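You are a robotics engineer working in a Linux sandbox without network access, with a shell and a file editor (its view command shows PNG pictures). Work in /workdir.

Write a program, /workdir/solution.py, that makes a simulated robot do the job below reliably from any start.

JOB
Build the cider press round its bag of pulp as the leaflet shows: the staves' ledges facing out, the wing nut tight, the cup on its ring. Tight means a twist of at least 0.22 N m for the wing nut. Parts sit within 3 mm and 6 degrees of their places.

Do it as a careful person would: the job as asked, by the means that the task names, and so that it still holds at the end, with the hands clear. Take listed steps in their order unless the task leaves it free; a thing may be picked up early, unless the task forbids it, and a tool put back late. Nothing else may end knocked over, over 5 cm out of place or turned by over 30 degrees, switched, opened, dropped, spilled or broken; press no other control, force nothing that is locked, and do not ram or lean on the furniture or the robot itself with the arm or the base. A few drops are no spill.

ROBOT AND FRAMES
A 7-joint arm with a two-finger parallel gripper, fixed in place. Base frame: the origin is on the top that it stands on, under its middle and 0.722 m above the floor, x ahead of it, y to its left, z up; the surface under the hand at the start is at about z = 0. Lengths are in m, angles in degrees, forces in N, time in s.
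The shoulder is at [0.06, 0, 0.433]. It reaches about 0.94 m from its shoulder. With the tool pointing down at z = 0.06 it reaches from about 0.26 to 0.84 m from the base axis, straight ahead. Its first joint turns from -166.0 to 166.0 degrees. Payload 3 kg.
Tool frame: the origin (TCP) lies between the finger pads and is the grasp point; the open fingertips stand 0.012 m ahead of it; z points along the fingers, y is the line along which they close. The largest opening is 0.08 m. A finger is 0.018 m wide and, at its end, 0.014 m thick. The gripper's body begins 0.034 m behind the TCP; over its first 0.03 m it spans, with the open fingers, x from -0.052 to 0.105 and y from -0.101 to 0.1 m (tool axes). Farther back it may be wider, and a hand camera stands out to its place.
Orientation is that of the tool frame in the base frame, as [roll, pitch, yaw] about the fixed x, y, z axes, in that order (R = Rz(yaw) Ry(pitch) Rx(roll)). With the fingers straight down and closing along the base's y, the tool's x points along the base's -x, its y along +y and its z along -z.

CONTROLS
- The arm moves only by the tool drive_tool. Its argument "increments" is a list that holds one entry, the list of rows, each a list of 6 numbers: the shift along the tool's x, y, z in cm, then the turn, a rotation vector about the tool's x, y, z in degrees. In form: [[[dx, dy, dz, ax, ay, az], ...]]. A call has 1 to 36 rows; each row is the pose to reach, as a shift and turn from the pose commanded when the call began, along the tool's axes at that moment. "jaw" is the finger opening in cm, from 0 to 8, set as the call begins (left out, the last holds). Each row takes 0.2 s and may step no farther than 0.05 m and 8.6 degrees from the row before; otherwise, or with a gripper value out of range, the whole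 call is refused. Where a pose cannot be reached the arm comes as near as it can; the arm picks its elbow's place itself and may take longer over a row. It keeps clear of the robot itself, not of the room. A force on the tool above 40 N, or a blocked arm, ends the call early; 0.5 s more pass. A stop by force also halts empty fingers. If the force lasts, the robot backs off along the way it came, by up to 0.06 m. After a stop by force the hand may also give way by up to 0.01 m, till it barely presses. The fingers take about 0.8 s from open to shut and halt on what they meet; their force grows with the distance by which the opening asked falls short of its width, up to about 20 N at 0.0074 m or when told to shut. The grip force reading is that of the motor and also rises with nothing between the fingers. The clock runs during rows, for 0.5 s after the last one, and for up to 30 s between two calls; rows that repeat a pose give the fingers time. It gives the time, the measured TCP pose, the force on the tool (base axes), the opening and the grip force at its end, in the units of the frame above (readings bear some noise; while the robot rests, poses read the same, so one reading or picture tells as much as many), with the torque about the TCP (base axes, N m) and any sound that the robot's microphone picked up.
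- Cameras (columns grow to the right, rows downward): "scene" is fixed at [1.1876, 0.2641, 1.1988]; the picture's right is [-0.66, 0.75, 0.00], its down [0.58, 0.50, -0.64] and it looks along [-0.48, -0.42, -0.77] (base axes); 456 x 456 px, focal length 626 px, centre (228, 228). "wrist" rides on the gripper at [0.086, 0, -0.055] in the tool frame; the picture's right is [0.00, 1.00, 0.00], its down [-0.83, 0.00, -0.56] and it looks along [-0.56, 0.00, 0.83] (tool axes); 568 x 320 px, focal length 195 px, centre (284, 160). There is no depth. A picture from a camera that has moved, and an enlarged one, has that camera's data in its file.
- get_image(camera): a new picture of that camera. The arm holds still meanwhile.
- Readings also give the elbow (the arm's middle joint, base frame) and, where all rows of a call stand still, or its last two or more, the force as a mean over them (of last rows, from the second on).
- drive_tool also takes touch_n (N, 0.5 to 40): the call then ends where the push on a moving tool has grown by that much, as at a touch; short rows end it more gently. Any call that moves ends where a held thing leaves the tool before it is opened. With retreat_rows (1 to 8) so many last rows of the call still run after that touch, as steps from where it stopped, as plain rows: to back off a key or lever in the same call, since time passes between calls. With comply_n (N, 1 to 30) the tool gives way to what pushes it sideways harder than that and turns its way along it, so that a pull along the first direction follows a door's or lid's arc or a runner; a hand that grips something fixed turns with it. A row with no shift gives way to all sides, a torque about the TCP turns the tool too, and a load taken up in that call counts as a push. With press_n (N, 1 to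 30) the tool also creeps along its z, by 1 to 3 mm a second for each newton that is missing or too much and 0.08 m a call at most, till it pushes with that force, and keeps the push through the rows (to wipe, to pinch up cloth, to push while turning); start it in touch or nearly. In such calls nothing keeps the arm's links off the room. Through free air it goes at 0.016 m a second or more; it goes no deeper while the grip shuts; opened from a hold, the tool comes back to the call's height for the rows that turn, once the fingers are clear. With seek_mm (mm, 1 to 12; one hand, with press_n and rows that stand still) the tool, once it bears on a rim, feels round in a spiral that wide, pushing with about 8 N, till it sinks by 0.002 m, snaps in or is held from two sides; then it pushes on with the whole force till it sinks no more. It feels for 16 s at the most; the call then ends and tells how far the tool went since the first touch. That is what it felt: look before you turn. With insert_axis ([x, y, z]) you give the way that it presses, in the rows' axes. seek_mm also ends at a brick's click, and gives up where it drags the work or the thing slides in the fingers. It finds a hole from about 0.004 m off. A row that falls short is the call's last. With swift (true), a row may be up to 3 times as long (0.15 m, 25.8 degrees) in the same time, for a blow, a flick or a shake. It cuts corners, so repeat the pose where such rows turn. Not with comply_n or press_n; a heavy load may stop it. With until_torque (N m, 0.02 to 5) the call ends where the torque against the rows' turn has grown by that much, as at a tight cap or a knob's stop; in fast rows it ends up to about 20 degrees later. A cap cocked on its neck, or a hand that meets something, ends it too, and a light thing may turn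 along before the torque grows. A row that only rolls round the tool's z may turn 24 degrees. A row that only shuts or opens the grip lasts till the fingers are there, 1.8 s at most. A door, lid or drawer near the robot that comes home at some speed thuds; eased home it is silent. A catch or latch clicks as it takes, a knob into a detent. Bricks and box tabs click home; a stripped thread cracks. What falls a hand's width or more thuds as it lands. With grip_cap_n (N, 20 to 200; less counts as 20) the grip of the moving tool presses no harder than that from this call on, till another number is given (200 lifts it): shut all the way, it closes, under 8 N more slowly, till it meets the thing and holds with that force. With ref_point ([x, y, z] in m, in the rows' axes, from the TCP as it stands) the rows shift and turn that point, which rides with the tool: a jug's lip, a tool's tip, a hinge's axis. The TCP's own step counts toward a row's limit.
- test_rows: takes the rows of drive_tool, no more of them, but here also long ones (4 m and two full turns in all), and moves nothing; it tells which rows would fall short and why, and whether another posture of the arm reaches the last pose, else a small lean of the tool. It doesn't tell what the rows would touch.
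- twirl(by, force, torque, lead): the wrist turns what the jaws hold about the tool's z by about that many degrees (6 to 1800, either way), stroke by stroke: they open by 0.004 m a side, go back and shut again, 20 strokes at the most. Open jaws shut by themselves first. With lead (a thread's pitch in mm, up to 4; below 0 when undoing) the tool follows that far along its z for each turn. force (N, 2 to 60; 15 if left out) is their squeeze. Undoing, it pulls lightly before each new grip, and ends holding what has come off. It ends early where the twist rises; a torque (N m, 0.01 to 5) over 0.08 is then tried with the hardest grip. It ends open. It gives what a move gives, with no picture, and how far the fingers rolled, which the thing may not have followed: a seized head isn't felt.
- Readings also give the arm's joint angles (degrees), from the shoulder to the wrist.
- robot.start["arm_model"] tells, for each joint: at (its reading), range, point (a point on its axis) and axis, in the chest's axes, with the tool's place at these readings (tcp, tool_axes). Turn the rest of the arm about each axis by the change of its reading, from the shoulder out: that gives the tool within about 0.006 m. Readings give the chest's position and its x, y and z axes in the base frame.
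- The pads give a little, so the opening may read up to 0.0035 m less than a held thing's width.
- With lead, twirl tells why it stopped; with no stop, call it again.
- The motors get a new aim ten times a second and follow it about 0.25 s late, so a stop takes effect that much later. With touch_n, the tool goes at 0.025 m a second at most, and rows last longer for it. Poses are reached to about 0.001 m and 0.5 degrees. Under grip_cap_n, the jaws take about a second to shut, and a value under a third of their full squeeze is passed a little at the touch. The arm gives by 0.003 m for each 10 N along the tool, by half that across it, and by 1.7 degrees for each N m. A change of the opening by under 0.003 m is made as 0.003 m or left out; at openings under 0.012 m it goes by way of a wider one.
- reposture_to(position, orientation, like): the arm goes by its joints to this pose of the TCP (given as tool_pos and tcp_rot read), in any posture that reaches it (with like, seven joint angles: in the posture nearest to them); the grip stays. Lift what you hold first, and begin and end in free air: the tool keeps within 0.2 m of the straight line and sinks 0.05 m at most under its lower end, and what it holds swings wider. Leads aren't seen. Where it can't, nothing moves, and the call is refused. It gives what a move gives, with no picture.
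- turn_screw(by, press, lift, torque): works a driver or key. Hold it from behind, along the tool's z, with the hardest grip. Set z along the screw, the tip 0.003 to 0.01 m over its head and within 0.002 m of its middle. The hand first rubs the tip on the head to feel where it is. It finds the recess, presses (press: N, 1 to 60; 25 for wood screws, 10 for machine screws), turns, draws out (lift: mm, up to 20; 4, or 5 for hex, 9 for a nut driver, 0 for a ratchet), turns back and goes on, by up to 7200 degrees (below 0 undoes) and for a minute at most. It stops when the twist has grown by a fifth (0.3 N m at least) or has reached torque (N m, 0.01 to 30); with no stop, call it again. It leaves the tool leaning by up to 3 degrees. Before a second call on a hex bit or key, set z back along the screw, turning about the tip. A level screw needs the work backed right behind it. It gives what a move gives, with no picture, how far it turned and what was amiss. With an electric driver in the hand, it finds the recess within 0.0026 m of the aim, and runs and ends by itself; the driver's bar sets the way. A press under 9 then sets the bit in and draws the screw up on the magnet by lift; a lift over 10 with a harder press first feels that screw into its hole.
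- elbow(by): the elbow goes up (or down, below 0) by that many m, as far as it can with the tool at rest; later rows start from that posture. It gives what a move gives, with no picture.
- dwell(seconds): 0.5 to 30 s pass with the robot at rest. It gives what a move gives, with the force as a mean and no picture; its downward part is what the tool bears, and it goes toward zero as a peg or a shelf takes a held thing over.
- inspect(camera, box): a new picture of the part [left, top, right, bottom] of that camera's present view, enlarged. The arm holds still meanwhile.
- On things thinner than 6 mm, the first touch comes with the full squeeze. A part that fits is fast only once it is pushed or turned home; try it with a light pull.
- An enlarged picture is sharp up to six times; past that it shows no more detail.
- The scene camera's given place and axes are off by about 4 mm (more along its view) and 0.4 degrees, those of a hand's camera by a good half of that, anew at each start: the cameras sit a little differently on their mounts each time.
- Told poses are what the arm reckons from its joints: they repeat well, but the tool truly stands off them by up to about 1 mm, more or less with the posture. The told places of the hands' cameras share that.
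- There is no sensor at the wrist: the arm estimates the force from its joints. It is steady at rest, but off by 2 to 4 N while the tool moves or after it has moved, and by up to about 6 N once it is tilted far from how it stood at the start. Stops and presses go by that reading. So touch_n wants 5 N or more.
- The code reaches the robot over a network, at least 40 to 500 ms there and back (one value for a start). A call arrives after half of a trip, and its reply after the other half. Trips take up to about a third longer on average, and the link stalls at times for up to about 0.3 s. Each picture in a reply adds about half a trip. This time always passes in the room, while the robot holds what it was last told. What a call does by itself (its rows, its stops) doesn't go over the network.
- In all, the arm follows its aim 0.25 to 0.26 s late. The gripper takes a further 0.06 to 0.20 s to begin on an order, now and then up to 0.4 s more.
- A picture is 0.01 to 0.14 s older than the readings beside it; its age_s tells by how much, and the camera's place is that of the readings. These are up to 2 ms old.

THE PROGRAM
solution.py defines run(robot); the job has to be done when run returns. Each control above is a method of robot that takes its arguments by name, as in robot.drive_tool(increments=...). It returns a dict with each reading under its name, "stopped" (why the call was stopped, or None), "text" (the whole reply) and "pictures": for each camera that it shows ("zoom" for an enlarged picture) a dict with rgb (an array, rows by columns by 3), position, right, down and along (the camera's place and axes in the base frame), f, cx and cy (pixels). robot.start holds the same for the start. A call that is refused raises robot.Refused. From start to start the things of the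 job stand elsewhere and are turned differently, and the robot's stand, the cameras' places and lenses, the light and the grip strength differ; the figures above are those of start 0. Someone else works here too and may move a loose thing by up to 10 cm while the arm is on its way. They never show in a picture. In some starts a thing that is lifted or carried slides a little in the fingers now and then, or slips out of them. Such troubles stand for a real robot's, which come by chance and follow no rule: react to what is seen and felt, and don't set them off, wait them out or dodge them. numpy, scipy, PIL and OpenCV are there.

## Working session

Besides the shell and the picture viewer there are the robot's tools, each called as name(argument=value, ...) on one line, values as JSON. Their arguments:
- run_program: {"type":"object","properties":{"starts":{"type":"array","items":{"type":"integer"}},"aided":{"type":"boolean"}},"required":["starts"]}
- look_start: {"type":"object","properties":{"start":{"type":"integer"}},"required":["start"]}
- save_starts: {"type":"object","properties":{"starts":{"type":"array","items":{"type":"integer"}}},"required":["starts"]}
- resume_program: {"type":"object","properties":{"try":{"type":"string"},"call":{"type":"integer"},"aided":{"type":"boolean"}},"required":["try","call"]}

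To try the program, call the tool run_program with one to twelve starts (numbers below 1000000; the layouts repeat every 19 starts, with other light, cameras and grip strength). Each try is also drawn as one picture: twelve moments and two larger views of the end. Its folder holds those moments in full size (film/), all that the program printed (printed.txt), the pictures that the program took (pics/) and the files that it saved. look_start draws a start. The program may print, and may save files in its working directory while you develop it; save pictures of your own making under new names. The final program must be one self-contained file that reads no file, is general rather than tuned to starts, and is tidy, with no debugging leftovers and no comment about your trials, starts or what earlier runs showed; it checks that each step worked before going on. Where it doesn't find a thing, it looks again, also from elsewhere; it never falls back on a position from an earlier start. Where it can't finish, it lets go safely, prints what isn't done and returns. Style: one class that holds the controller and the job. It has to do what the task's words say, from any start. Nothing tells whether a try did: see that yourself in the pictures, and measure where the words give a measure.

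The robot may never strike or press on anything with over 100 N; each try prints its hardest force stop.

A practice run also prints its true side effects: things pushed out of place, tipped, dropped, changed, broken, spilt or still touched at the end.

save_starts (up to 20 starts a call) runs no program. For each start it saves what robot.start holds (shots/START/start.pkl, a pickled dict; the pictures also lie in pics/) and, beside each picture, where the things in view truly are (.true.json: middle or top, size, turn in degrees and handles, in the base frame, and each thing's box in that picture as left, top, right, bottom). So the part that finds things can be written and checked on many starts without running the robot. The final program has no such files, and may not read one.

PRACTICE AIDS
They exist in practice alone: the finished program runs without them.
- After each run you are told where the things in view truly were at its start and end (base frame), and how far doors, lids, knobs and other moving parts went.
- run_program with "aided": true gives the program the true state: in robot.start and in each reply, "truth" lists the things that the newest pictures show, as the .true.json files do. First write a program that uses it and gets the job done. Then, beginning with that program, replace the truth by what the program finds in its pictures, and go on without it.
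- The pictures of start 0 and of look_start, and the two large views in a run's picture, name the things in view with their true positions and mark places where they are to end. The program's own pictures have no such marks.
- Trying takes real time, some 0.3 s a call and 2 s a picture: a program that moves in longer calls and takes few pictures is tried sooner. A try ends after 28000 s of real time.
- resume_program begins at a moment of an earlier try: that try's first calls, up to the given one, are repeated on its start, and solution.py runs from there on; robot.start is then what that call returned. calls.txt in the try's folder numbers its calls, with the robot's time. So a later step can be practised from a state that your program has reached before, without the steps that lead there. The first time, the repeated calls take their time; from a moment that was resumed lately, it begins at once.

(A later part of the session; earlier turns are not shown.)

run_program(starts=[49,50,51,52], aided=true)

```text
start 49: the program crashed; ended at 1026 s after 559 calls; force stops 0; side effects: cp nut on the floor; picture: runs/022_start49/film.png
truly, at the start (base frame, m): press stand middle [0.504, 0.085, 0.12], turned -136.0 degrees; stave middle [0.572, 0.367, 0.062], turned -58.0 degrees; stave middle [0.617, 0.327, 0.062], turned -130.0 degrees; stave middle [0.684, 0.235, 0.062], turned -38.0 degrees; stave middle [0.713, 0.304, 0.062], turned 49.0 degrees; stave middle [0.851, 0.309, 0.062], turned -169.0 degrees; stave middle [0.458, 0.242, 0.062], turned 29.0 degrees; stave middle [0.554, 0.453, 0.007], turned -152.0 degrees; stave middle [0.757, 0.451, 0.062], turned -22.0 degrees; hoop middle [0.775, 0.159, 0.017], turned 53.0 degrees;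 half plate middle [0.304, 0.017, 0.023], turned -136.0 degrees; half plate middle [0.244, -0.04, 0.023], turned -136.0 degrees; packing block middle [0.645, 0.039, 0.019], turned 56.0 degrees; iron disc middle [0.139, -0.175, 0.015], turned 57.0 degrees; enamel cup middle [0.298, 0.133, 0.024], turned 101.0 degrees; green work board middle [0.572, 0.019, 0.013], turned -136.0 degrees
truly, at the end (base frame, m): press stand middle [0.504, 0.085, 0.12], turned -136.0 degrees; stave middle [0.572, 0.367, 0.062], turned -58.0 degrees; stave middle [0.322, 0.262, 0.053], turned -180.0 degrees; stave middle [0.684, 0.235, 0.062], turned -38.0 degrees; stave middle [0.713, 0.304, 0.062], turned 49.0 degrees; stave middle [0.851, 0.309, 0.062], turned -169.0 degrees; stave middle [0.49, 0.28, 0.016], turned 54.0 degrees; stave middle [0.554, 0.453, 0.007], turned -152.0 degrees; stave middle [0.757, 0.451, 0.062], turned -22.0 degrees; hoop middle [0.775, 0.159, 0.017], turned 53.0 degrees; half plate middle [0.437, 0.375, 0.014], turned 120.0 degrees; half plate middle [0.537, -0.038, 0.023], turned -45.0 degrees; packing block middle [0.645, 0.039, 0.019], turned 56.0 degrees; packing block middle [0.279, -0.29, 0.019], turned -152.0 degrees; iron disc middle [0.139, -0.175, 0.015], turned 57.0 degrees; enamel cup middle [0.298, 0.133, 0.024], turned 101.0 degrees
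Traceback (most recent call last):
  File "solution.py", line 2114, in run
    CiderPress(robot).work()
    ~~~~~~~~~~~~~~~~~~~~~~^^
  File "solution.py", line 2102, in work
    self.build()
    ~~~~~~~~~~^^
  File "solution.py", line 2121, in _build
    seat=next(s for s in LEAFLET if s.name==name); C=job.candidates(name,None); part=C[rng.integers(len(C))]
                                                                                       ~~~~~~~~~~~~^^^^^^^^
  File "numpy/random/_generator.pyx", line 677, in numpy.random._generator.Generator.integers
  File "numpy/random/_bounded_integers.pyx", line 1334, in numpy.random._bounded_integers._rand_int64
ValueError: high <= 0

start 50: the program crashed; ended at 588 s after 318 calls; force stops 0; side effects: none; picture: runs/022_start50/film.png
truly, at the start (base frame, m): press stand middle [0.307, 0.265, 0.12], turned -90.0 degrees; stave middle [0.171, 0.611, 0.062], turned 22.0 degrees; stave middle [0.144, 0.462, 0.062], turned 139.0 degrees; stave middle [0.343, 0.432, 0.062], turned 146.0 degrees; stave middle [0.129, 0.26, 0.053], turned -105.0 degrees; stave middle [0.345, 0.495, 0.062], turned -145.0 degrees; stave middle [0.394, 0.438, 0.062], turned -70.0 degrees; stave middle [0.182, 0.377, 0.062], turned -100.0 degrees; stave middle [0.157, 0.298, 0.062], turned -179.0 degrees; hoop middle [0.38, 0.637, 0.017], turned 102.0 degrees; half plate middle [0.218, 0.073, 0.023], turned -90.0 degrees; half plate middle [0.27, -0.19, 0.023], turned -27.0 degrees; packing block middle [0.331, 0.082, 0.019], turned -108.0 degrees; packing block middle [0.169, 0.181, 0.019], turned -128.0 degrees; iron disc middle [0.402, 0.023, 0.015], turned 106.0 degrees; enamel cup middle [0.248, -0.079, 0.027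], turned -99.0 degrees
truly, at the end (base frame, m): press stand middle [0.307, 0.265, 0.12], turned -90.0 degrees; stave middle [0.271, 0.607, 0.031], turned 78.0 degrees; stave middle [0.144, 0.462, 0.062], turned 139.0 degrees; stave middle [0.343, 0.432, 0.062], turned 146.0 degrees; stave middle [0.129, 0.26, 0.053], turned -105.0 degrees; stave middle [0.345, 0.495, 0.062], turned -145.0 degrees; stave middle [0.394, 0.438, 0.062], turned -70.0 degrees; stave middle [0.182, 0.377, 0.062], turned -100.0 degrees; stave middle [0.157, 0.298, 0.062], turned -179.0 degrees; hoop middle [0.38, 0.637, 0.017], turned 102.0 degrees; half plate middle [0.218, 0.073, 0.023], turned -90.0 degrees; half plate middle [0.521, 0.252, 0.029], turned 155.0 degrees; packing block middle [0.331, 0.082, 0.019], turned -108.0 degrees; packing block middle [0.169, 0.181, 0.019], turned -128.0 degrees; iron disc middle [0.402, 0.023, 0.015], turned 106.0 degrees; enamel cup middle [0.248, -0.079, 0.027], turned -99.0 degrees
Setback: a part was not where it had been
Traceback (most recent call last):
  File "solution.py", line 2114, in run
    CiderPress(robot).work()
    ~~~~~~~~~~~~~~~~~~~~~~^^
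  File "solution.py", line 2102, in work
    self.build()
    ~~~~~~~~~~^^
  File "solution.py", line 2160, in _build
    if part.pose is NOWHERE: job.things.remove(part)
                             ~~~~~~~~~~~~~~~~~^^^^^^
ValueError: The truth value of an array with more than one element is ambiguous. Use a.any() or a.all()

start 51: the program crashed; ended at 1058 s after 556 calls; force stops 1, the hardest at 40 N; side effects: none; picture: runs/022_start51/film.png
truly, at the start (base frame, m): press stand middle [0.324, 0.294, 0.12], turned -1.0 degrees; stave middle [0.184, 0.434, 0.062], turned 101.0 degrees; stave middle [0.151, 0.703, 0.062], turned 179.0 degrees; stave middle [0.22, 0.632, 0.062], turned 64.0 degrees; stave middle [0.357, 0.533, 0.062], turned -84.0 degrees; stave middle [0.141, 0.651, 0.062], turned -10.0 degrees; stave middle [0.377, 0.593, 0.062], turned -111.0 degrees; stave middle [0.438, 0.428, 0.062], turned 111.0 degrees; stave middle [0.152, 0.799, 0.062], turned 37.0 degrees; hoop middle [0.363, 0.745, 0.017], turned 75.0 degrees; half plate middle [0.216, 0.143, 0.023], turned -90.0 degrees; half plate middle [0.302, -0.116, 0.023], turned 0.0 degrees; packing block middle [0.398, -0.073, 0.019], turned 149.0 degrees; packing block middle [0.161, 0.279, 0.019], turned -87.0 degrees; iron disc middle [0.197, -0.027, 0.015], turned -90.0 degrees; enamel cup middle [0.286, 0.005, 0.027], turned 47.0 degrees
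truly, at the end (base frame, m): press stand middle [0.324, 0.294, 0.12], turned -1.0 degrees; stave middle [0.185, 0.434, 0.062], turned 101.0 degrees; stave middle [0.151, 0.703, 0.062], turned 179.0 degrees; stave middle [0.22, 0.632, 0.062], turned 64.0 degrees; stave middle [0.357, 0.533, 0.062], turned -84.0 degrees; stave middle [0.141, 0.651, 0.062], turned -10.0 degrees; stave middle [0.228, 0.688, 0.025], turned 89.0 degrees; stave middle [0.438, 0.428, 0.062], turned 111.0 degrees; stave middle [0.152, 0.799, 0.062], turned 37.0 degrees; hoop middle [0.363, 0.745, 0.017], turned 75.0 degrees; half plate middle [0.216, 0.143, 0.023], turned -90.0 degrees; half plate middle [0.085, 0.338, 0.017], turned 64.0 degrees; packing block middle [0.398, -0.073, 0.019], turned 149.0 degrees; packing block middle [0.161, 0.279, 0.019], turned -87.0 degrees; iron disc middle [0.197, -0.027, 0.015], turned -90.0 degrees; enamel cup middle [0.286, 0.005, 0.027], turned 47.0 degrees
Setback: the wing nut slipped out of the fingers
Setback: the hand did not get where it was to go: stopped in row 2: the force on the tool passed its limit at 40 N (the readings are from after the stop); the commanded pose is now the measured one
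Traceback (most recent call last):
  File "solution.py", line 2114, in run
    CiderPress(robot).work()
    ~~~~~~~~~~~~~~~~~~~~~~^^
  File "solution.py", line 2102, in work
    self.build()
    ~~~~~~~~~~^^
  File "solution.py", line 2160, in _build
    if part.pose is NOWHERE: job.things.remove(part)
                             ~~~~~~~~~~~~~~~~~^^^^^^
ValueError: The truth value of an array with more than one element is ambiguous. Use a.any() or a.all()

start 52: the program crashed; ended at 147 s after 85 calls; force stops 0; side effects: cp nut is still touched; picture: runs/022_start52/film.png
truly, at the start (base frame, m): press stand middle [0.517, 0.089, 0.12], turned -134.0 degrees; stave middle [0.619, 0.295, 0.062], turned 150.0 degrees; stave middle [0.502, 0.256, 0.062], turned -168.0 degrees; stave middle [0.435, 0.331, 0.016], turned -85.0 degrees; stave middle [0.731, 0.102, 0.062], turned -117.0 degrees; stave middle [0.618, 0.222, 0.062], turned 116.0 degrees; stave middle [0.791, 0.428, 0.062], turned 69.0 degrees; stave middle [0.662, 0.025, 0.062], turned -51.0 degrees; stave middle [0.378, 0.271, 0.007], turned 36.0 degrees; hoop middle [0.828, 0.286, 0.017], turned 54.0 degrees; half plate middle [0.322, 0.117, 0.023], turned -111.0 degrees; half plate middle [0.333, -0.022, 0.023], turned -58.0 degrees; packing block middle [0.373, -0.061, 0.019], turned -134.0 degrees; packing block middle [0.411, -0.098, 0.019], turned -134.0 degrees; iron disc middle [0.342, -0.173, 0.015], turned -15.0 degrees; enamel cup middle [0.479, -0.109, 0.027], turned -111.0 degrees
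truly, at the end (base frame, m): press stand middle [0.517, 0.089, 0.12], turned -134.0 degrees; stave middle [0.619, 0.295, 0.062], turned 150.0 degrees; stave middle [0.435, 0.331, 0.016], turned -85.0 degrees; stave middle [0.731, 0.102, 0.062], turned -117.0 degrees; stave middle [0.618, 0.222, 0.062], turned 116.0 degrees; stave middle [0.791, 0.428, 0.062], turned 69.0 degrees; stave middle [0.662, 0.025, 0.062], turned -51.0 degrees; stave middle [0.378, 0.271, 0.007], turned 36.0 degrees; hoop middle [0.828, 0.286, 0.017], turned 54.0 degrees; half plate middle [0.322, 0.117, 0.023], turned -111.0 degrees; half plate middle [0.333, -0.022, 0.023], turned -58.0 degrees; packing block middle [0.373, -0.061, 0.019], turned -134.0 degrees; packing block middle [0.411, -0.098, 0.019], turned -134.0 degrees; iron disc middle [0.342, -0.173, 0.015], turned -15.0 degrees; enamel cup middle [0.479, -0.109, 0.027], turned -111.0 degrees; wing nut middle [0.494, 0.441, 0.164], turned -160.0 degrees
Traceback (most recent call last):
  File "solution.py", line 2114, in run
    CiderPress(robot).work()
    ~~~~~~~~~~~~~~~~~~~~~~^^
  File "solution.py", line 2102, in work
    self.build()
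    ~~~~~~~~~~^^
  File "solution.py", line 2149, in _build
    job.deliver(None if move.goal.seat else move.goal,seat)
                        ^^^^^^^^^
AttributeError: 'NoneType' object has no attribute 'goal'
```

```bash
cd /workdir; for s in 49 50 51 52; do echo "== $s"; grep "RESULT\|Setback" runs/022_start$s/log.txt | cut -c1-150; done
```

```text
== 49
RESULT fetch wing nut [0, 22]  IMPASSE a wing nut is not to be found 156 s
RESULT fetch half plate [128, 17] TT ok 207 s
RESULT fetch stave [90, 16] T ok 62 s
RESULT drop stave [90, 15] DDDDDDDD GAVE UP 176 s
RESULT fetch half plate [27, 32] D ok 64 s
RESULT fetch stave [90, 7] T ok 58 s
== 50
Setback: a part was not where it had been
Setback: a part was not where it had been
RESULT fetch wing nut [0, 15]  ok 12 s
RESULT fetch half plate [0, 23]  IMPASSE a half plate is not to be found 367 s
== 51
Setback: the wing nut slipped out of the fingers
Setback: the wing nut slipped out of the fingers
RESULT fetch wing nut [91, 24]  IMPASSE there is no way to bring a wing nut to its place 32 s
Setback: the hand did not get where it was to go: stopped in row 2: the force on the tool passed its limit at 40 N (the readings are from after the st
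Setback: the hand did not get where it was to go: stopped in row 2: the force on the tool passed its limit at 40 N (the readings are from after the st
RESULT fetch half plate [127, 17] DDDDDDDmD GAVE UP 454 s
RESULT fetch stave [0, 62]  IMPASSE a stave is not to be found 327 s
== 52
```

```bash
cd /workdir; f(){ grep -v "view\|likeness\|round \|^[a-z ]* \[\|swing\|feel" runs/022_start$1/log.txt | sed 's/  */ /g' | cut -c1-175; }; echo --49; f 49 | awk '/RESULT fetch wing/{p=1} p' | grep "^==\|RESULT\|search\|dragged\|INJECT" | head -30; echo --50; f 50 | awk '/INJECT half/{p=1} p' | head -7;  echo --51; f 51 | awk '/INJECT wing/{p=1} p' | grep "^==\|RESULT\|search\|dragged\|INJECT\|STOP" | head -38
```

```text
--49
RESULT fetch wing nut [0, 22] IMPASSE a wing nut is not to be found 156 s
== 287 half plate seat [324. 36.5 9. ][ 0. 0. -136.1] grip [26. 22. 30.][180. 20. 90.] [ -46. 40. 20. 156. -54. 8. -108.] [ -8. 18. 12. 135. 17. 42. -144.] 1.0 cpu 73
INJECT half plate [468.6 401.9 158.5][ 96. 3.6 -88.9]
 search half plate 4 []
 search half plate 4 []
 search half plate 18 [['[360.5 347.8 2.4][-179.5 -52. -33.4]', 0.73], ['[363.5 438.8 55. ][-3.2 77.9 40.6]', 0.34]]
 search stave 4 [['[570. 255.3 15.5][174.2 90. 0. ]', 0.83], ['[583.4 105.2 75.4][ 0.8 -0.4 -3. ]', 0.32], ['[566.1 56.3 67.5][ -4.1 -6.3 -42.3]', 0.31]]
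== 460 half plate stage [360.6 348.4 2.3][-179.6 -52.2 -33.4] grip [37. 0. 21.5][180. 90. 0.] [ 15. 50. 20. 122. 35. 34. 30.] [ 46. 45. -0. 125. 0. 10. -162.] 1.0 cpu 108
== 502 half plate stage [442.7 379.2 -6.9][ 27.6 -90. 0. ] grip [26. 0. 30.][-180. -60. -180.] [109. 72. -44. 120. 141. 22. -72.] [ 76. 62. -18. 97. -36. 65. -30.] 1.0 cpu 110
RESULT fetch half plate [128, 17] TT ok 207 s
== 548 stave seat [616.6 326.5 9. ][ 0. 0. 140.6] grip [ 7. 0. 90.][180. 0. 0.] [ 29. 46. 2. 102. -2. 31. 72.] [-52. 24. 51. 148. -50. 24. 0.] 1.0 cpu 113
INJECT stave [432.4 253. 71. ][ 4. -5.8 50.4]
 search stave 4 [['[416.6 264.3 15.9][-90. 0. 54.]', 0.88], ['[563.5 149.8 68.6][11.2 1.3 41.7]', 0.32]]
== 608 stave stage [417.1 264.5 15.9][-90. 0. 54.1] grip [ -0. -10. 70.][-180. 40. -90.] [ 99. 55. -35. 131. -48. 26. -24.] [ 35. 40. 4. 122. 4. 58. -174.] 1.0 cpu 118
RESULT fetch stave [90, 16] T ok 62 s
== 646 stave DRAG [465.8 245. 15.5][-5.7 90. 0. ] to [534.3 263.7 35.4][180. -10. 59.7] 0.05 [ 14. 46. 12. 123. 5. 8. 102.] 1.0
 dragged None [ 0.9 -2.1 7.7]
== 674 stave DRAG [470.1 285.8 15.5][22.5 90. 0. ] to [448.8 288.9 47.8][ 166.6 -19.2 -107.8] 0.08 [ 39. 45. -3. 114. 3. 45. -36.] 1.0
 dragged None [ 4.3 -0.7 7.4]
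== 696 stave DRAG [454.3 285. 15.5][22.8 90. 0. ] to [499.4 265.5 34.5][-179.3 -3.2 136.6] 0.0 [ 27. 43. 4. 128. 2. 11. 72.] 1.0
 dragged None [-1.6 0.2 10.4]
== 719 stave DRAG [468.6 284.9 15.5][22.4 90. 0. ] to [524.5 257.3 36.4][-180. -20. -124.4] 0.05 [ 35. 48. -4. 110. -13. 39. -24.] 1.0
 dragged None [-0.3 -3.3 17.2]
== 742 stave DRAG [468.8 284.8 15.5][23.1 90. 0. ] to [516.1 261.9 36.4][ 180. -20. -113.1] 0.05 [ 36. 48. -5. 111. -13. 39. -24.] 1.0
 dragged None [ 6.2 -2.3 8.7]
== 759 stave DRAG [459.6 289.5 15.5][23. 90. 0.] to [517.6 261.9 36.4][ 180. -20. -125.] 0.05 [ 30. 47. 2. 111. -21. 40. -18.] 1.0
 dragged None [ 0.7 -2.2 10.7]
== 778 stave DRAG [462.2 297.6 15.5][29.9 90. 0. ] to [489.2 273.6 34. ][-180. -0.2 107.9] 0.0 [ 35. 44. -2. 126. 9. 11. 96.] 1.0
 dragged None [ 4.9 -3.8 11.2]
== 801 stave DRAG [447.5 305.2 15.5][29.5 90. 0. ] to [497.1 268.7 36.4][-180. -20. -131.5] 0.05 [ 37. 47. -4. 113. -10. 39. -18.] 1.0
--50
INJECT half plate [582.6 445.1 166.5][ 95.7 3.5 -89. ]
 search half plate 4 [['[691.1 324.7 -9.6][ 170.7 -86.2 -170.8]', 0.41], ['[664.6 458.9 51.7][ -99.4 68.7 -101.4]', 0.37]]
 close look half plate 4 [['[664.6 458.9 51.7][ -99.4 68.7 -101.4]', 0.37], ['[686.9 324. 49.3][-179.8 58.2 -179.8]', 0.39]]
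 close look half plate 4 [['[686.9 324. 49.3][-179.8 58.2 -179.8]', 0.39], ['[661.7 498.9 -4.9][178.2 -81.1 1.8]', 0.33]]
 search half plate 4 [['[653.8 469.6 0. ][0. 0. 0.1]', 0.5], ['[717. 455.6 52.3][170. 77.7 170.6]', 0.4]]
 close look half plate 4 [['[717. 455.6 52.3][170. 77.7 170.6]', 0.4], ['[713.5 493.7 51. ][ -4.8 62.8 174.9]', 0.39]]
 close look half plate 4 [['[713.5 493.7 51. ][ -4.8 62.8 174.9]', 0.39], ['[699.7 452.2 47.2][ 3.9 67.1 -176.4]', 0.35]]
--51
INJECT wing nut [ 56.3 507.8 150. ][-134.6 17.4 -68.7]
 search wing nut 4 [['[146.2 605.4 9. ][ 0. 0. -3.9]', 0.45]]
RESULT fetch wing nut [91, 24] IMPASSE there is no way to bring a wing nut to its place 32 s
== 188 half plate seat [ 272.7 -117.3 9. ][-0. 0. -0.1] grip [26. 22. 30.][-180. -20. -90.] [ 14. 40. -25. 147. -143. 8. 48.] [ 65. 13. -11. 142. -13. 42. -24.] 1.0 cpu 58
INJECT half plate [ 73.3 445.3 139.6][ 93.4 -58.2 -126.6]
 search half plate 4 [['[ 74.4 310.9 3.2][ 0.9 3.5 63. ]', 0.51], ['[ 62.2 423.1 46. ][ 0.4 74.7 -89.7]', 0.32], ['[ 30.2 581.9 57.7][ 0.3 82.5 -89.7]', 0.32]]
== 274 half plate DRAG [ 75.5 312.9 2.3][179.2 -52.5 63.7] to [ 89.2 355.6 53.6][ 180. -20. -117.] 0.012 [ 74. 32. 8. 147. 7. 20. 12.] 1.0
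 dragged None [2.5 0.6 5.6]
 search half plate 4 [['[ 74.6 311.7 1.8][-3.3 -9.1 62.8]', 0.5], ['[ 73.9 388.3 51.9][178.6 70.2 -91.4]', 0.36]]
 search half plate 4 [['[ 75.1 313. 1.9][179.7 -52.7 63.2]', 0.77]]
== 367 half plate DRAG [ 75.1 313. 1.9][179.7 -52.7 63.2] to [ 89. 355.5 53.4][-180. -20. -117.] 0.012 [ 74. 32. 8. 147. 7. 20. 12.] 1.0
 dragged None [2.2 1.5 5.7]
 search half plate 4 [['[ 74.5 311.7 2. ][179.8 -52.6 63.6]', 0.77], ['[ 93.7 401.6 -1.8][-19.6 -73.5 110.5]', 0.33]]
== 398 half plate DRAG [ 74.5 311.7 2. ][179.8 -52.6 63.6] to [ 88.3 354.4 53.4][ 180. -20. -116.5] 0.012 [ 74. 32. 8. 148. 6. 20. 12.] 1.0
 dragged None [ 4. -0.1 5.5]
 search half plate 4 [['[ 77.9 319.3 -5.3][ -0.5 -53.5 64. ]', 0.5], ['[ 64.8 388. 51.9][178.4 70.3 -91.6]', 0.35]]
== 460 half plate DRAG [ 73.5 311.6 2.1][179.5 -52.6 64.1] to [ 94.9 352.2 53.5][-180. -20. -128.4] 0.012 [ 75. 32. 8. 148. 6. 20. 12.] 1.0
 dragged None [ 3.3 -0.9 5.4]
 search half plate 4 [['[ 73.7 311.3 1.8][179.8 -52.9 63.8]', 0.79]]
== 497 half plate DRAG [ 73.7 311.3 1.8][179.8 -52.9 63.8] to [ 87.2 353.9 53.4][ 180. -20. -116.4] 0.012 [ 75. 32. 8. 148. 6. 20. 12.] 1.0
 dragged None [2. 0.6 4.5]
 search half plate 4 [['[ 74.6 312.9 0. ][ 0. 0. 60.9]', 0.47], ['[ 64.1 388.1 51.9][178.4 70.3 -91.6]', 0.34], ['[ 72.9 444.3 48.6][ 6.7 71.5 -83. ]', 0.31]]
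== 552 half plate DRAG [ 73.2 311.5 2.2][179.3 -52.5 64.3] to [ 94.5 352.1 53.6][-180. -20. -128.2] 0.012 [ 75. 32. 8. 148. 6. 20. 12.] 1.0
 dragged None [ 1.3 -0.6 3.3]
 search half plate 4 [['[ 74.8 312.6 0. ][ 0. 0. 60.6]', 0.49], ['[ 56.3 388. 52. ][178.2 70.7 -91.8]', 0.34]]
== 609 half plate DRAG [ 73.1 311.3 2.2][179.5 -52.5 64. ] to [ 94.6 351.9 53.5][-180. -20. -128.4] 0.012 [ 75. 32. 8. 148. 6. 20. 12.] 1.0
 dragged None [1.6 1.7 7.9]
 STOP 632.1 stopped in row 2: the force on the tool passed its limit at 40 N (the readings are from after the stop); the commanded pose is now the measured one 0.0122 [0.5 1.3
 search half plate 4 [['[ 73.4 309.8 1. ][ -2.6 -10.3 63.4]', 0.5], ['[ 76.9 388.4 51.9][174.1 70.3 -96.1]', 0.34]]
== 671 half plate DRAG [ 73. 311.2 2.3][179.1 -52.5 64.3] to [ 94.4 351.8 53.7][-180. -20. -128.4] 0.012 [ 75. 32. 8. 148. 6. 20. 12.] 1.0
 dragged None [ 2.3 -0.7 5. ]
RESULT fetch half plate [127, 17] DDDDDDDmD GAVE UP 454 s
== 697 stave seat [377.9 592.3 9. ][ 0. 0. 158.7] grip [ 1.5 0. 90. ][180. 20. 0.] [ 85. 54. -22. 95. -4. 34. 96.] [ 22. 18. 18. 142. 13. 37. -150.] 1.0 cpu 214
INJECT stave [295.1 689.1 94. ][ 0.2 -27.1 -1.4]
 search stave 4 [['[236.3 814.1 24.5][91.1 5.3 90.1]', 0.41]]
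 search stave 4 [['[277.9 804.6 133. ][-92.4 -4. 90.3]', 0.49], ['[276.2 806.7 93.4][ 96.9 6.3 -89.3]', 0.44], ['[251.6 822.6 68.6][ 88.1 5.1 -88.8]', 0.42]]
 search stave 16 [['[-82.2 215.5 15.9][-90. 0. -91.]', 0.54], ['[-63.6 482.3 19.7][88. -7. 89.4]', 0.47], ['[ 21.8 235. 24.7][ 94.8 0.2 -86.3]', 0.41]]
 search stave 16 [['[ 522.2 -146.1 15.9][-90. 0. -87.3]', 0.51], ['[ 526.6 -147.7 15.9][ 90. -0. -96.1]', 0.48], ['[ 471.2 -167.7 41.8][101.7 -0.4 -91.8]', 0.48]]
```

```bash
cd /workdir; export OMP_NUM_THREADS=1 OPENBLAS_NUM_THREADS=1; cat > tools/vafter.sh <<'E'
#!/bin/bash
# vafter.sh run pattern nth : view numbers logged for the nth "search" after the last match of pattern
f=$(ls -d /workdir/runs/$1*|head -1)/log.txt; n=$(grep -n "$2" $f | tail -${4:-1} | head -1 | cut -d: -f1)
tail -n +$n $f | awk -v N=$3 '/^  search/{k++; on=(k==N); next} on&&/\[view/{v=$2; sub(/\]/,"",v); printf "%s ",v; next} on{exit}'
E
chmod +x tools/vafter.sh; a=$(tools/vafter.sh 022_start49 "INJECT half" 1 2); b=$(tools/vafter.sh 022_start49 "INJECT half" 2 2); c=$(tools/vafter.sh 022_start50 "INJECT half" 2); d=$(tools/vafter.sh 022_start51 "INJECT stave" 1); echo "$a / $b / $c / $d"
python3 dev/t_case.py 022_start49 half_plate .3655 .345 .017 .468 .402 $b | tail -7; cp pics/views.png /tmp/a.png; python3 dev/t_case.py 022_start50 half_plate .521 .252 .029 .5826 .445 $c | tail -4;  cp pics/views.png /tmp/b.png; python3 dev/t_case.py 022_start51 stave .228 .688 .025 .27 .689 $d | tail -5;  cp pics/views.png /tmp/c.png; python3 - <<'E'
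import cv2,numpy as np
I=[cv2.imread('/tmp/%s.png'%k) for k in 'abc']; I=[cv2.resize(np.hstack([i[:320],i[320:]]),None,fx=.75,fy=.75,interpolation=cv2.INTER_AREA) for i in I]; cv2.imwrite('/workdir/pics/views.png',np.vstack(I))
E
```

```text
24 25 26 27  / 28 29 30 31  / 29 30 31 32  / 112 113 114 115 
0 err 169 sink 14.3 [] -> 0.33 err 167 [508. 258.  19.] []
1 err 80 sink -3.3 [] -> 0.22 err 77 [397. 413.  32.] []
2 err 86 sink -8.7 [] -> 0.22 err 85 [398. 421.  35.] []
3 err 80 sink 1.8 [] -> 0.25 err 78 [391. 419.  23.] []
4 err 84 sink -0.8 [] -> 0.23 err 87 [388. 429.  24.] []
3 err 271 sink -67.7 [] -> 0.44 err 273 [732. 412.  94.] []
4 err 279 sink -75.3 [] -> 0.43 err 281 [727. 433.  91.] []
found 0.50 err 315 [653.5 521.5   0. ][0.  0.  0.3]
found 0.41 err 291 [716.9 454.7  51.8][157.1  85.7 156.5]
1 err 141 sink -19.7 [] -> 0.34 err 146 [272. 826.  45.] []
2 err 134 sink -21.9 [] -> 0.34 err 134 [247. 819.  44.] []
3 err 136 sink -23.8 [] -> 0.35 err 135 [254. 819.  43.] []
4 err 135 sink -5.3 [] -> 0.40 err 130 [261. 814.  24.] []
found 0.44 err 141 [239.3 814.   24.8][91.6  5.6 90.3]
```

View /workdir/pics/views.png

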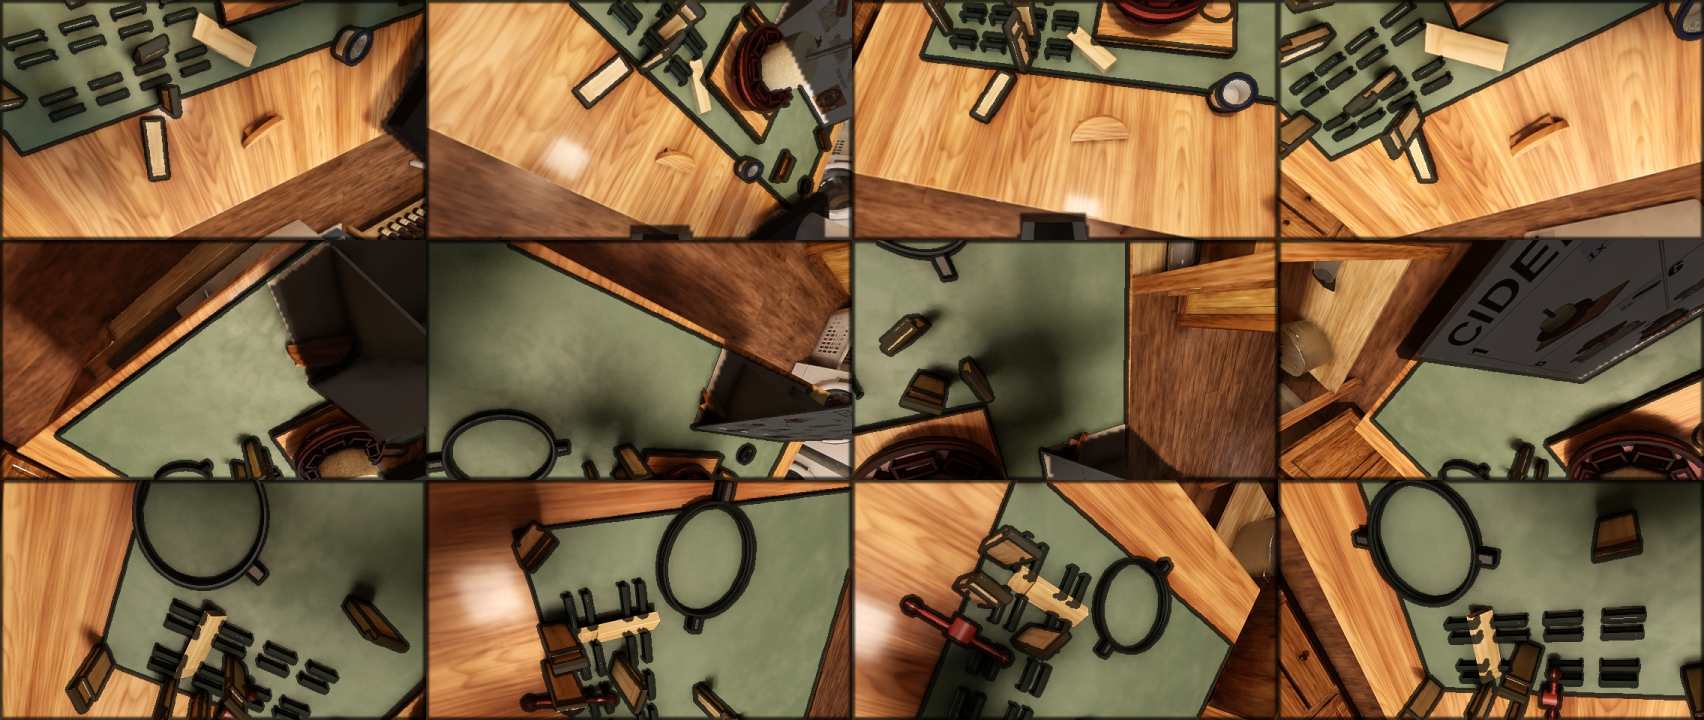

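```bash
cd /workdir; export OMP_NUM_THREADS=1 OPENBLAS_NUM_THREADS=1; cat > /tmp/h.py <<'E'
import sys; sys.path.insert(0,'/workdir/dev')
from t_case import *
V,K=case('022_start51',[112,113,114,115]); rng=np.random.default_rng(0); S=SHAPES['stave']; c=np.array([.228,.688,.025]); mat=K[1]
F=[examine(make_thing('stave',pose(c*(X+Y)+.009*Z)@turn(Z,yaw)@resting(S,ON_EDGE)),V,K,mat,rng) for yaw in range(0,180,6)]
F.sort(key=lambda f:-f.support); b=F[0]; print([(round(f.support,2),show(f.pose),[k.name for k in K if overlap(f,k)]) for f in F[:3]])
cells=lattice(pose(np.array([.27,.689,0])),.18,.18,CELL); planes=edge_planes(V,cells,mat)
for k,(s,at) in enumerate(propose('stave',PARTS['stave'][1],planes,cells,30)):
    t=make_thing('stave',shift(z=ground(mat,carry(at,S.centre)))@at); e=1000*np.linalg.norm(middle_of(t)-c)
    if k<12 or e<20: print(k,round(s,3),round(e),round(angle(at[:3,2],Z)),[x.name for x in K if overlap(t,x)])
ims=[overlay(G,v,[b],[b]+K,1) for v in V]; grid(ims,2,'pics/views.png')
E
python3 /tmp/h.py
```

```text
[(0.58, '[280.9 699.4  24.9][ 90.   -0.  -90.7]', ['mat']), (0.56, '[280.8 698.9  24.9][ 90.    0.  -90.6]', ['mat']), (0.55, '[280.4 699.3  24.9][ 90.   -0.  -89.7]', ['mat'])]
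0 0.209 70 0 ['stave']
1 0.15 137 0 ['stave']
2 0.146 206 0 ['stave']
3 0.145 85 0 ['stave']
4 0.144 133 90 []
5 0.132 102 0 ['stave']
6 0.126 137 90 []
7 0.111 150 90 []
8 0.089 10 90 []
9 0.087 206 90 ['hoop']
10 0.087 182 90 ['hoop']
11 0.086 176 90 ['hoop']
23 0.047 10 90 []
```

```bash
cd /workdir; export OMP_NUM_THREADS=1 OPENBLAS_NUM_THREADS=1; cat >> /tmp/h.py <<'E'
print('---')
F=[]
for yaw in (90,270):
  for fl in (0,180):
    t=spun(make_thing('stave',pose(c*(X+Y)+.009*Z)@turn(Z,yaw)@resting(S,ON_EDGE)),Z,fl); s0=edge_support(t,V,K)
    f=refit(t,V,K,leeway(1,.5,.3,2),rng); F.append(f); print(yaw,fl,s0,f.support,show(f.pose),[k.name for k in K if overlap(f,k)])
b=max(F,key=lambda f:f.support); ims=[]
for v in V:
    im=overlay(G,v,[b],[b]+K,3); p=(3*project(v,c)).astype(int); ims.append(im[max(p[1]-220,0):p[1]+220,p[0]-220:p[0]+220])
ims=[cv2.copyMakeBorder(i,0,440-i.shape[0],0,0,0) for i in ims]; grid(ims,4,'pics/views.png')
E
python3 /tmp/h.py | sed -n '/---/,$p'
```

```text
---
90 0 (0.26151622025854104, 250.30572587548653) 0.32365349288274026 [175.5 687.7  24.4][90.2  0.1 89.6] []
90 180 (0.28980238848841056, 250.0290579220521) 0.39588695564901877 [175.5 687.7  24.5][-90.2  -0.2 -90.3] []
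270 0 (0.2865293775380735, 245.17275985010494) 0.4097634337277823 [280.1 687.1  24.4][ 90.1  -0.1 -90.4] []
270 180 (0.27303192251539243, 241.971129286679) 0.3915886545192862 [280.8 687.2  24.4][-90.1   0.2  89.7] []
```

View /workdir/pics/views.png

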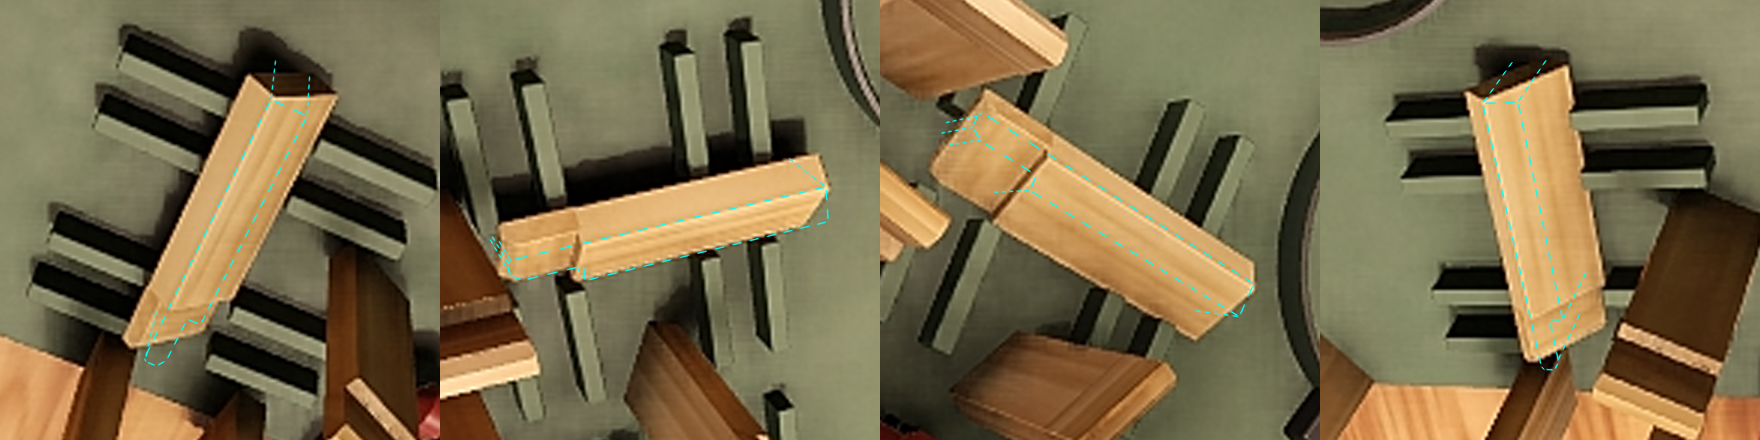

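```bash
cd /workdir; export OMP_NUM_THREADS=1 OPENBLAS_NUM_THREADS=1; cat > dev/t_odd.py <<'E'
"""t_odd.py k n [tags] : search test on the odd-rest set"""
from droplib import *
from t_case import case
find_lost.__globals__['log']=lambda *a:None
odd='35/04 33/13 37/03 32/03 38/03 31/13 32/10 35/11 37/02 37/01 34/02 34/01 32/01 31/12 35/05 34/05 32/05 36/06 31/06 35/06 35/07 37/10 33/07 33/10 34/06 34/07 32/07 36/08 38/08 38/07 34/03 36/03 31/03'.split()
X_={'a42':('021_start42',[71,72,73],'stave',(.765,.377),(.733,.426,.041)),'a44':('021_start44',[141,142,143,144],'hoop',(.2575,.452),(.272,.439,.149)),
    'a49':('022_start49',[24,25,26,27],'half plate',(.468,.402),(.3655,.345,.017)),'b49':('022_start49',[28,29,30,31],'half plate',(.468,.402),(.3655,.345,.017)),
    'a51':('022_start51',[112,113,114,115],'stave',(.27,.689),(.228,.688,.025))}
def get(a):
    if a in X_:
        r,ns,name,c,t=X_[a]; V,K=case(r,ns); return name,V,K,np.r_[c,0],np.array(t),[]
    d,V,K,t=getdrop('runs/020_start%s/drop%s.pk'%tuple(a.split('/')))
    return d['name'],V,K,carry(d['last'],SHAPES[d['name']].centre)*(X+Y),t and np.array(t['centre']),[np.array(u['centre']) for u in d['truth'] if NAMES.get(u['name'],u['name'])==d['name']]
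if __name__=='__main__':
  for a in (sys.argv[3:] or odd+list(X_))[int(sys.argv[1])::int(sys.argv[2])]:
    name,V,K,c,t,same=get(a); rng=np.random.default_rng(int(os.environ.get('SEED',0))); t0=time.time()
    if t is None: print(a,name,'no truth'); continue
    seen=sum(in_sight(v,t[None]+.012*Z,K)[0] for v in V)
    F=find_lost(name,[],V,lattice(pose(c),.18,.18,CELL),.245,K,K[1],rng)
    err=[1000*np.linalg.norm(middle_of(f)-t) for f in F]
    oth=[any(np.linalg.norm(middle_of(f)-u)<.012 for u in same) and e>20 for f,e in zip(F,err)]
    good=[f for f,e in zip(F,err) if e<12]
    print(a,'%-6s d%3.0f seen%d %.0fs'%(name[:6],1000*np.linalg.norm((t-c)[:2]),seen,time.time()-t0),' | '.join('%.2f e%.0f%s'%(f.support,e,'*'*int(o)) for f,e,o in zip(F,err,oth)),'' if good and good[0].support>.55 else 'WEAK' if good else 'MISS',flush=True)
E
sed -i 's/^from droplib import \*/from droplib import *\nimport os/' dev/t_odd.py
cat > tools/odd.sh <<'E'
#!/bin/bash
cd /workdir; export OMP_NUM_THREADS=1 OPENBLAS_NUM_THREADS=1
python3 dev/t_odd.py 0 2 "$@" > /tmp/o0.txt 2>&1 & python3 dev/t_odd.py 1 2 "$@" > /tmp/o1.txt 2>&1; wait
cat /tmp/o0.txt /tmp/o1.txt | sort > /tmp/o.txt; grep "MISS\|WEAK\|Error\|truth" /tmp/o.txt; echo "good: $(grep -vc 'MISS\|WEAK\|truth' /tmp/o.txt) of $(wc -l < /tmp/o.txt), mean s $(grep -o ' [0-9]*s ' /tmp/o.txt | tr -d s | awk '{a+=$1}END{print a/NR}')"
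E
chmod +x tools/odd.sh; tools/odd.sh
```

```text
31/06 hoop   d  5 seen0 10s 0.32 e119 | 0.30 e117 MISS
31/12 half p d128 seen4 6s 0.62 e120 | 0.42 e63 MISS
31/13 cup    d 37 seen4 6s 0.48 e175 | 0.35 e132 MISS
32/03 cup    d  0 seen4 6s 0.54 e10 WEAK
32/07 stave  d 61 seen4 8s 0.46 e41 | 0.37 e149 MISS
32/10 disc   d187 seen1 6s 0.55 e145 | 0.44 e267 | 0.30 e122 MISS
33/10 stave  d 93 seen4 1s 0.81 e80* MISS
34/03 wing nut no truth
34/05 hoop   d  1 seen0 9s 0.52 e6 WEAK
34/06 stave  d178 seen2 8s 0.41 e260 | 0.37 e280 MISS
35/05 hoop   d  0 seen0 8s 0.31 e92 MISS
35/11 half p d232 seen1 6s 0.44 e323 MISS
36/03 wing nut no truth
37/02 half p d 43 seen4 7s 0.91 e114* | 0.60 e16 MISS
37/03 cup    d 51 seen4 7s 0.52 e2 WEAK
38/08 stave  d109 seen4 7s 0.81 e224* MISS
a42 stave  d 59 seen3 7s  MISS
a44 hoop   d 19 seen4 7s  MISS
a49 half p d117 seen4 6s 0.80 e23 MISS
a51 stave  d 42 seen4 9s 0.44 e141 | 0.36 e147 MISS
b49 half p d117 seen4 7s 0.75 e23 MISS
good: 17 of 38, mean s 7.13889
```

```bash
cd /workdir; export OMP_NUM_THREADS=1 OPENBLAS_NUM_THREADS=1; python3 - <<'E'
import sys; sys.path.insert(0,'/workdir/dev')
from ed import *
sub('t_odd','(.3655,.345,.017)','(.349,.361,.022)',0)
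cut('p5_find','def propose_fallen(','def righted(','''def leaders(scores, middles, each, total):
    """The indices of the best scores, but only so many from each region."""
    order = np.argsort(-scores)[:50 * total]
    regions = (middles[order] // 0.03) @ (1, 100, 10000)
    grouped = np.argsort(regions, kind="stable")
    ranks = np.arange(len(order)) - np.searchsorted(regions[grouped], regions[grouped])
    return order[np.sort(grouped[ranks < each])[:total]]


def propose_fallen(name, views, cells, height, known, rng):
    """Poses in any attitude, up to that height, at which the part would explain edges that nothing else does."""
    shape, masks = SHAPES[name], [unexplained(view, known) for view in views]
    volume = np.stack([edge_field(views, cells, z, masks).transpose(1, 0, 2) for z in np.arange(0, height, LEVEL)], 2)
    volume = np.pad(np.float32(volume[1:-1, 1:-1, 1:]), [(1, 1)] * 3 + [(0, 0)])
    soft, odds = gaussian_filter(volume, (1, 1, 0.6, 0)), np.linalg.norm(shape.half, axis=1) * (0.5 + shape.sharp)
    pieces = rng.choice(len(odds), min(len(odds), 90), False, odds / odds.sum())
    frame, earlier = pose(cells[0, 0]) @ turn(Z, bearing(cells[0, 1] - cells[0, 0])), []
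    props = np.concatenate([carry(inverse(frame) @ t.pose, t.shape.marks) for t in known if t.name in PARTS or t.name == "stand"])
    axes, middles = swarm(shape, volume, rng, 1000000)
    lowest = middles[:, 2] + np.concatenate([(some @ (shape.corners - shape.centre).T).min(1) for some in np.split(axes[:, 2], 20)])
    propped = (lowest > -0.008) & (lowest < 0.033)
    propped[lowest > 0.033] = cKDTree(props).query(middles[lowest > 0.033], distance_upper_bound=shape.radius)[0] < 1
    axes, middles = axes[propped], middles[propped]
    scores = np.concatenate([agreement(shape, pieces[:40], *some, soft) for some in zip(np.array_split(axes, 60), np.array_split(middles, 60))])
    for each, total, step, field in ((60, 6000, 3, soft), (25, 2500, 2, soft), (12, 1200, 1.4, soft), (8, 800, 1, volume), (6, 600, 0.7, volume)):
        best = leaders(scores, middles, each, total)
        axes, middles, scores = axes[best], middles[best], np.zeros(len(best))
        for twists in np.linspace(0, 1.4, 20)[:, None, None] * rng.normal(0, step * MM, (20, len(best), 6)):
            tried = Rotation.from_rotvec(1.6 * twists[:, 3:] / shape.radius).as_matrix() @ axes, middles + twists[:, :3]
            score = agreement(shape, pieces, *tried, field)
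            better, scores = score > scores, np.maximum(score, scores)
            axes[better], middles[better] = tried[0][better], tried[1][better]
    for k in leaders(scores, middles, 4, 400):
        at = frame @ pose(middles[k], axes[k]) @ pose(-shape.centre)
        if all(np.percentile(skin.query(carry(at, shape.marks))[0], 90) > 0.006 for skin in earlier):
            earlier.append(cKDTree(carry(at, shape.skin)))
            yield at


''')
sub('p5_find','islice(fallen, 30)','islice(fallen, 80)')
E
cat > /tmp/r.py <<'E'
import sys; sys.path.insert(0,'/workdir/dev')
from t_odd import *
for a in sys.argv[1:]:
    name,V,K,c,t,same=get(a); rng=np.random.default_rng(0); t0=time.time(); out=[]
    for k,at in enumerate(islice(propose_fallen(name,V,lattice(pose(c),.18,.18,CELL),.245,K,rng),150)):
        th=make_thing(name,at); e=1000*np.linalg.norm(middle_of(th)-t)
        if e<20 and len(out)<4:
            f=refit(th,V,K,leeway(3,3,4,4),rng); out.append('#%d e%.0f>%.0f s%.2f sink%.0f %s'%(k,e,1000*np.linalg.norm(middle_of(f)-t),f.support,1000*sinking(f,K[1]),''.join(x.name[:4] for x in K if overlap(f,x))))
    print(a,name,'%.0fs'%(time.time()-t0),' | '.join(out),flush=True)
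E
(python3 /tmp/r.py a42 a51 a49 31/12 31/13 32/07 > /tmp/o0.txt 2>&1 & python3 /tmp/r.py a44 33/10 34/06 37/02 38/08 32/03 > /tmp/o1.txt 2>&1; wait); cat /tmp/o0.txt /tmp/o1.txt
```

```text
a42 stave 7s #0 e0>2 s0.86 sink-14  | #1 e11>1 s0.57 sink-14  | #2 e6>2 s0.60 sink-14  | #11 e13>2 s0.86 sink-14 
a51 stave 7s #53 e15>15 s0.45 sink4 mat | #54 e3>5 s0.62 sink0 mat | #74 e13>15 s0.46 sink4 mat | #78 e8>8 s0.53 sink8 
a49 half plate 7s 
31/12 half plate 8s 
31/13 cup 9s #9 e3>1 s0.81 sink3  | #35 e7>2 s0.81 sink2 
32/07 stave 8s 
a44 hoop 12s #118 e17>14 s0.44 sink-74 stavstav
33/10 stave 8s #0 e3>2 s0.78 sink2  | #5 e2>2 s0.78 sink2  | #8 e2>2 s0.52 sink7  | #9 e16>13 s0.31 sink-8 
34/06 stave 8s 
37/02 half plate 7s #12 e11>16 s0.59 sink-7  | #13 e17>16 s0.59 sink-7  | #23 e12>10 s0.34 sink10  | #28 e17>16 s0.60 sink-6 
38/08 stave 8s #0 e1>2 s0.76 sink1 mat | #9 e18>22 s0.36 sink-11  | #14 e6>2 s0.49 sink3 mat | #36 e19>24 s0.25 sink-1 
32/03 cup 9s #1 e14>11 s0.44 sink-7 stan | #3 e8>7 s0.54 sink-9  | #4 e2>1 s0.60 sink-15  | #10 e12>5 s0.57 sink-10 stan
```

```bash
cd /workdir; export OMP_NUM_THREADS=1 OPENBLAS_NUM_THREADS=1; cat > /tmp/v.py <<'E'
import sys; sys.path.insert(0,'/workdir/dev')
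from t_odd import *
rows=[]
for a in sys.argv[1:]:
    name,V,K,c,t,same=get(a); ims=[]
    for v in V[:4]:
        im=cv2.copyMakeBorder(np.uint8(v.image)[...,::-1],300,300,300,300,0); p=np.clip(project(v,t).astype(int)+300,70,[1098,850]); ims.append(cv2.resize(im[p[1]-70:p[1]+70,p[0]-70:p[0]+70],(190,190)))
    row=np.hstack(ims+[ims[0]*0]*(4-len(ims))); cv2.putText(row,a,(3,14),0,.5,(0,255,255),1); rows.append(row)
grid(rows,2,'pics/views.png')
E
python3 /tmp/v.py 31/12 32/07 34/06 37/02 31/06 35/05 32/10 35/11
```

```text
(no output)
```

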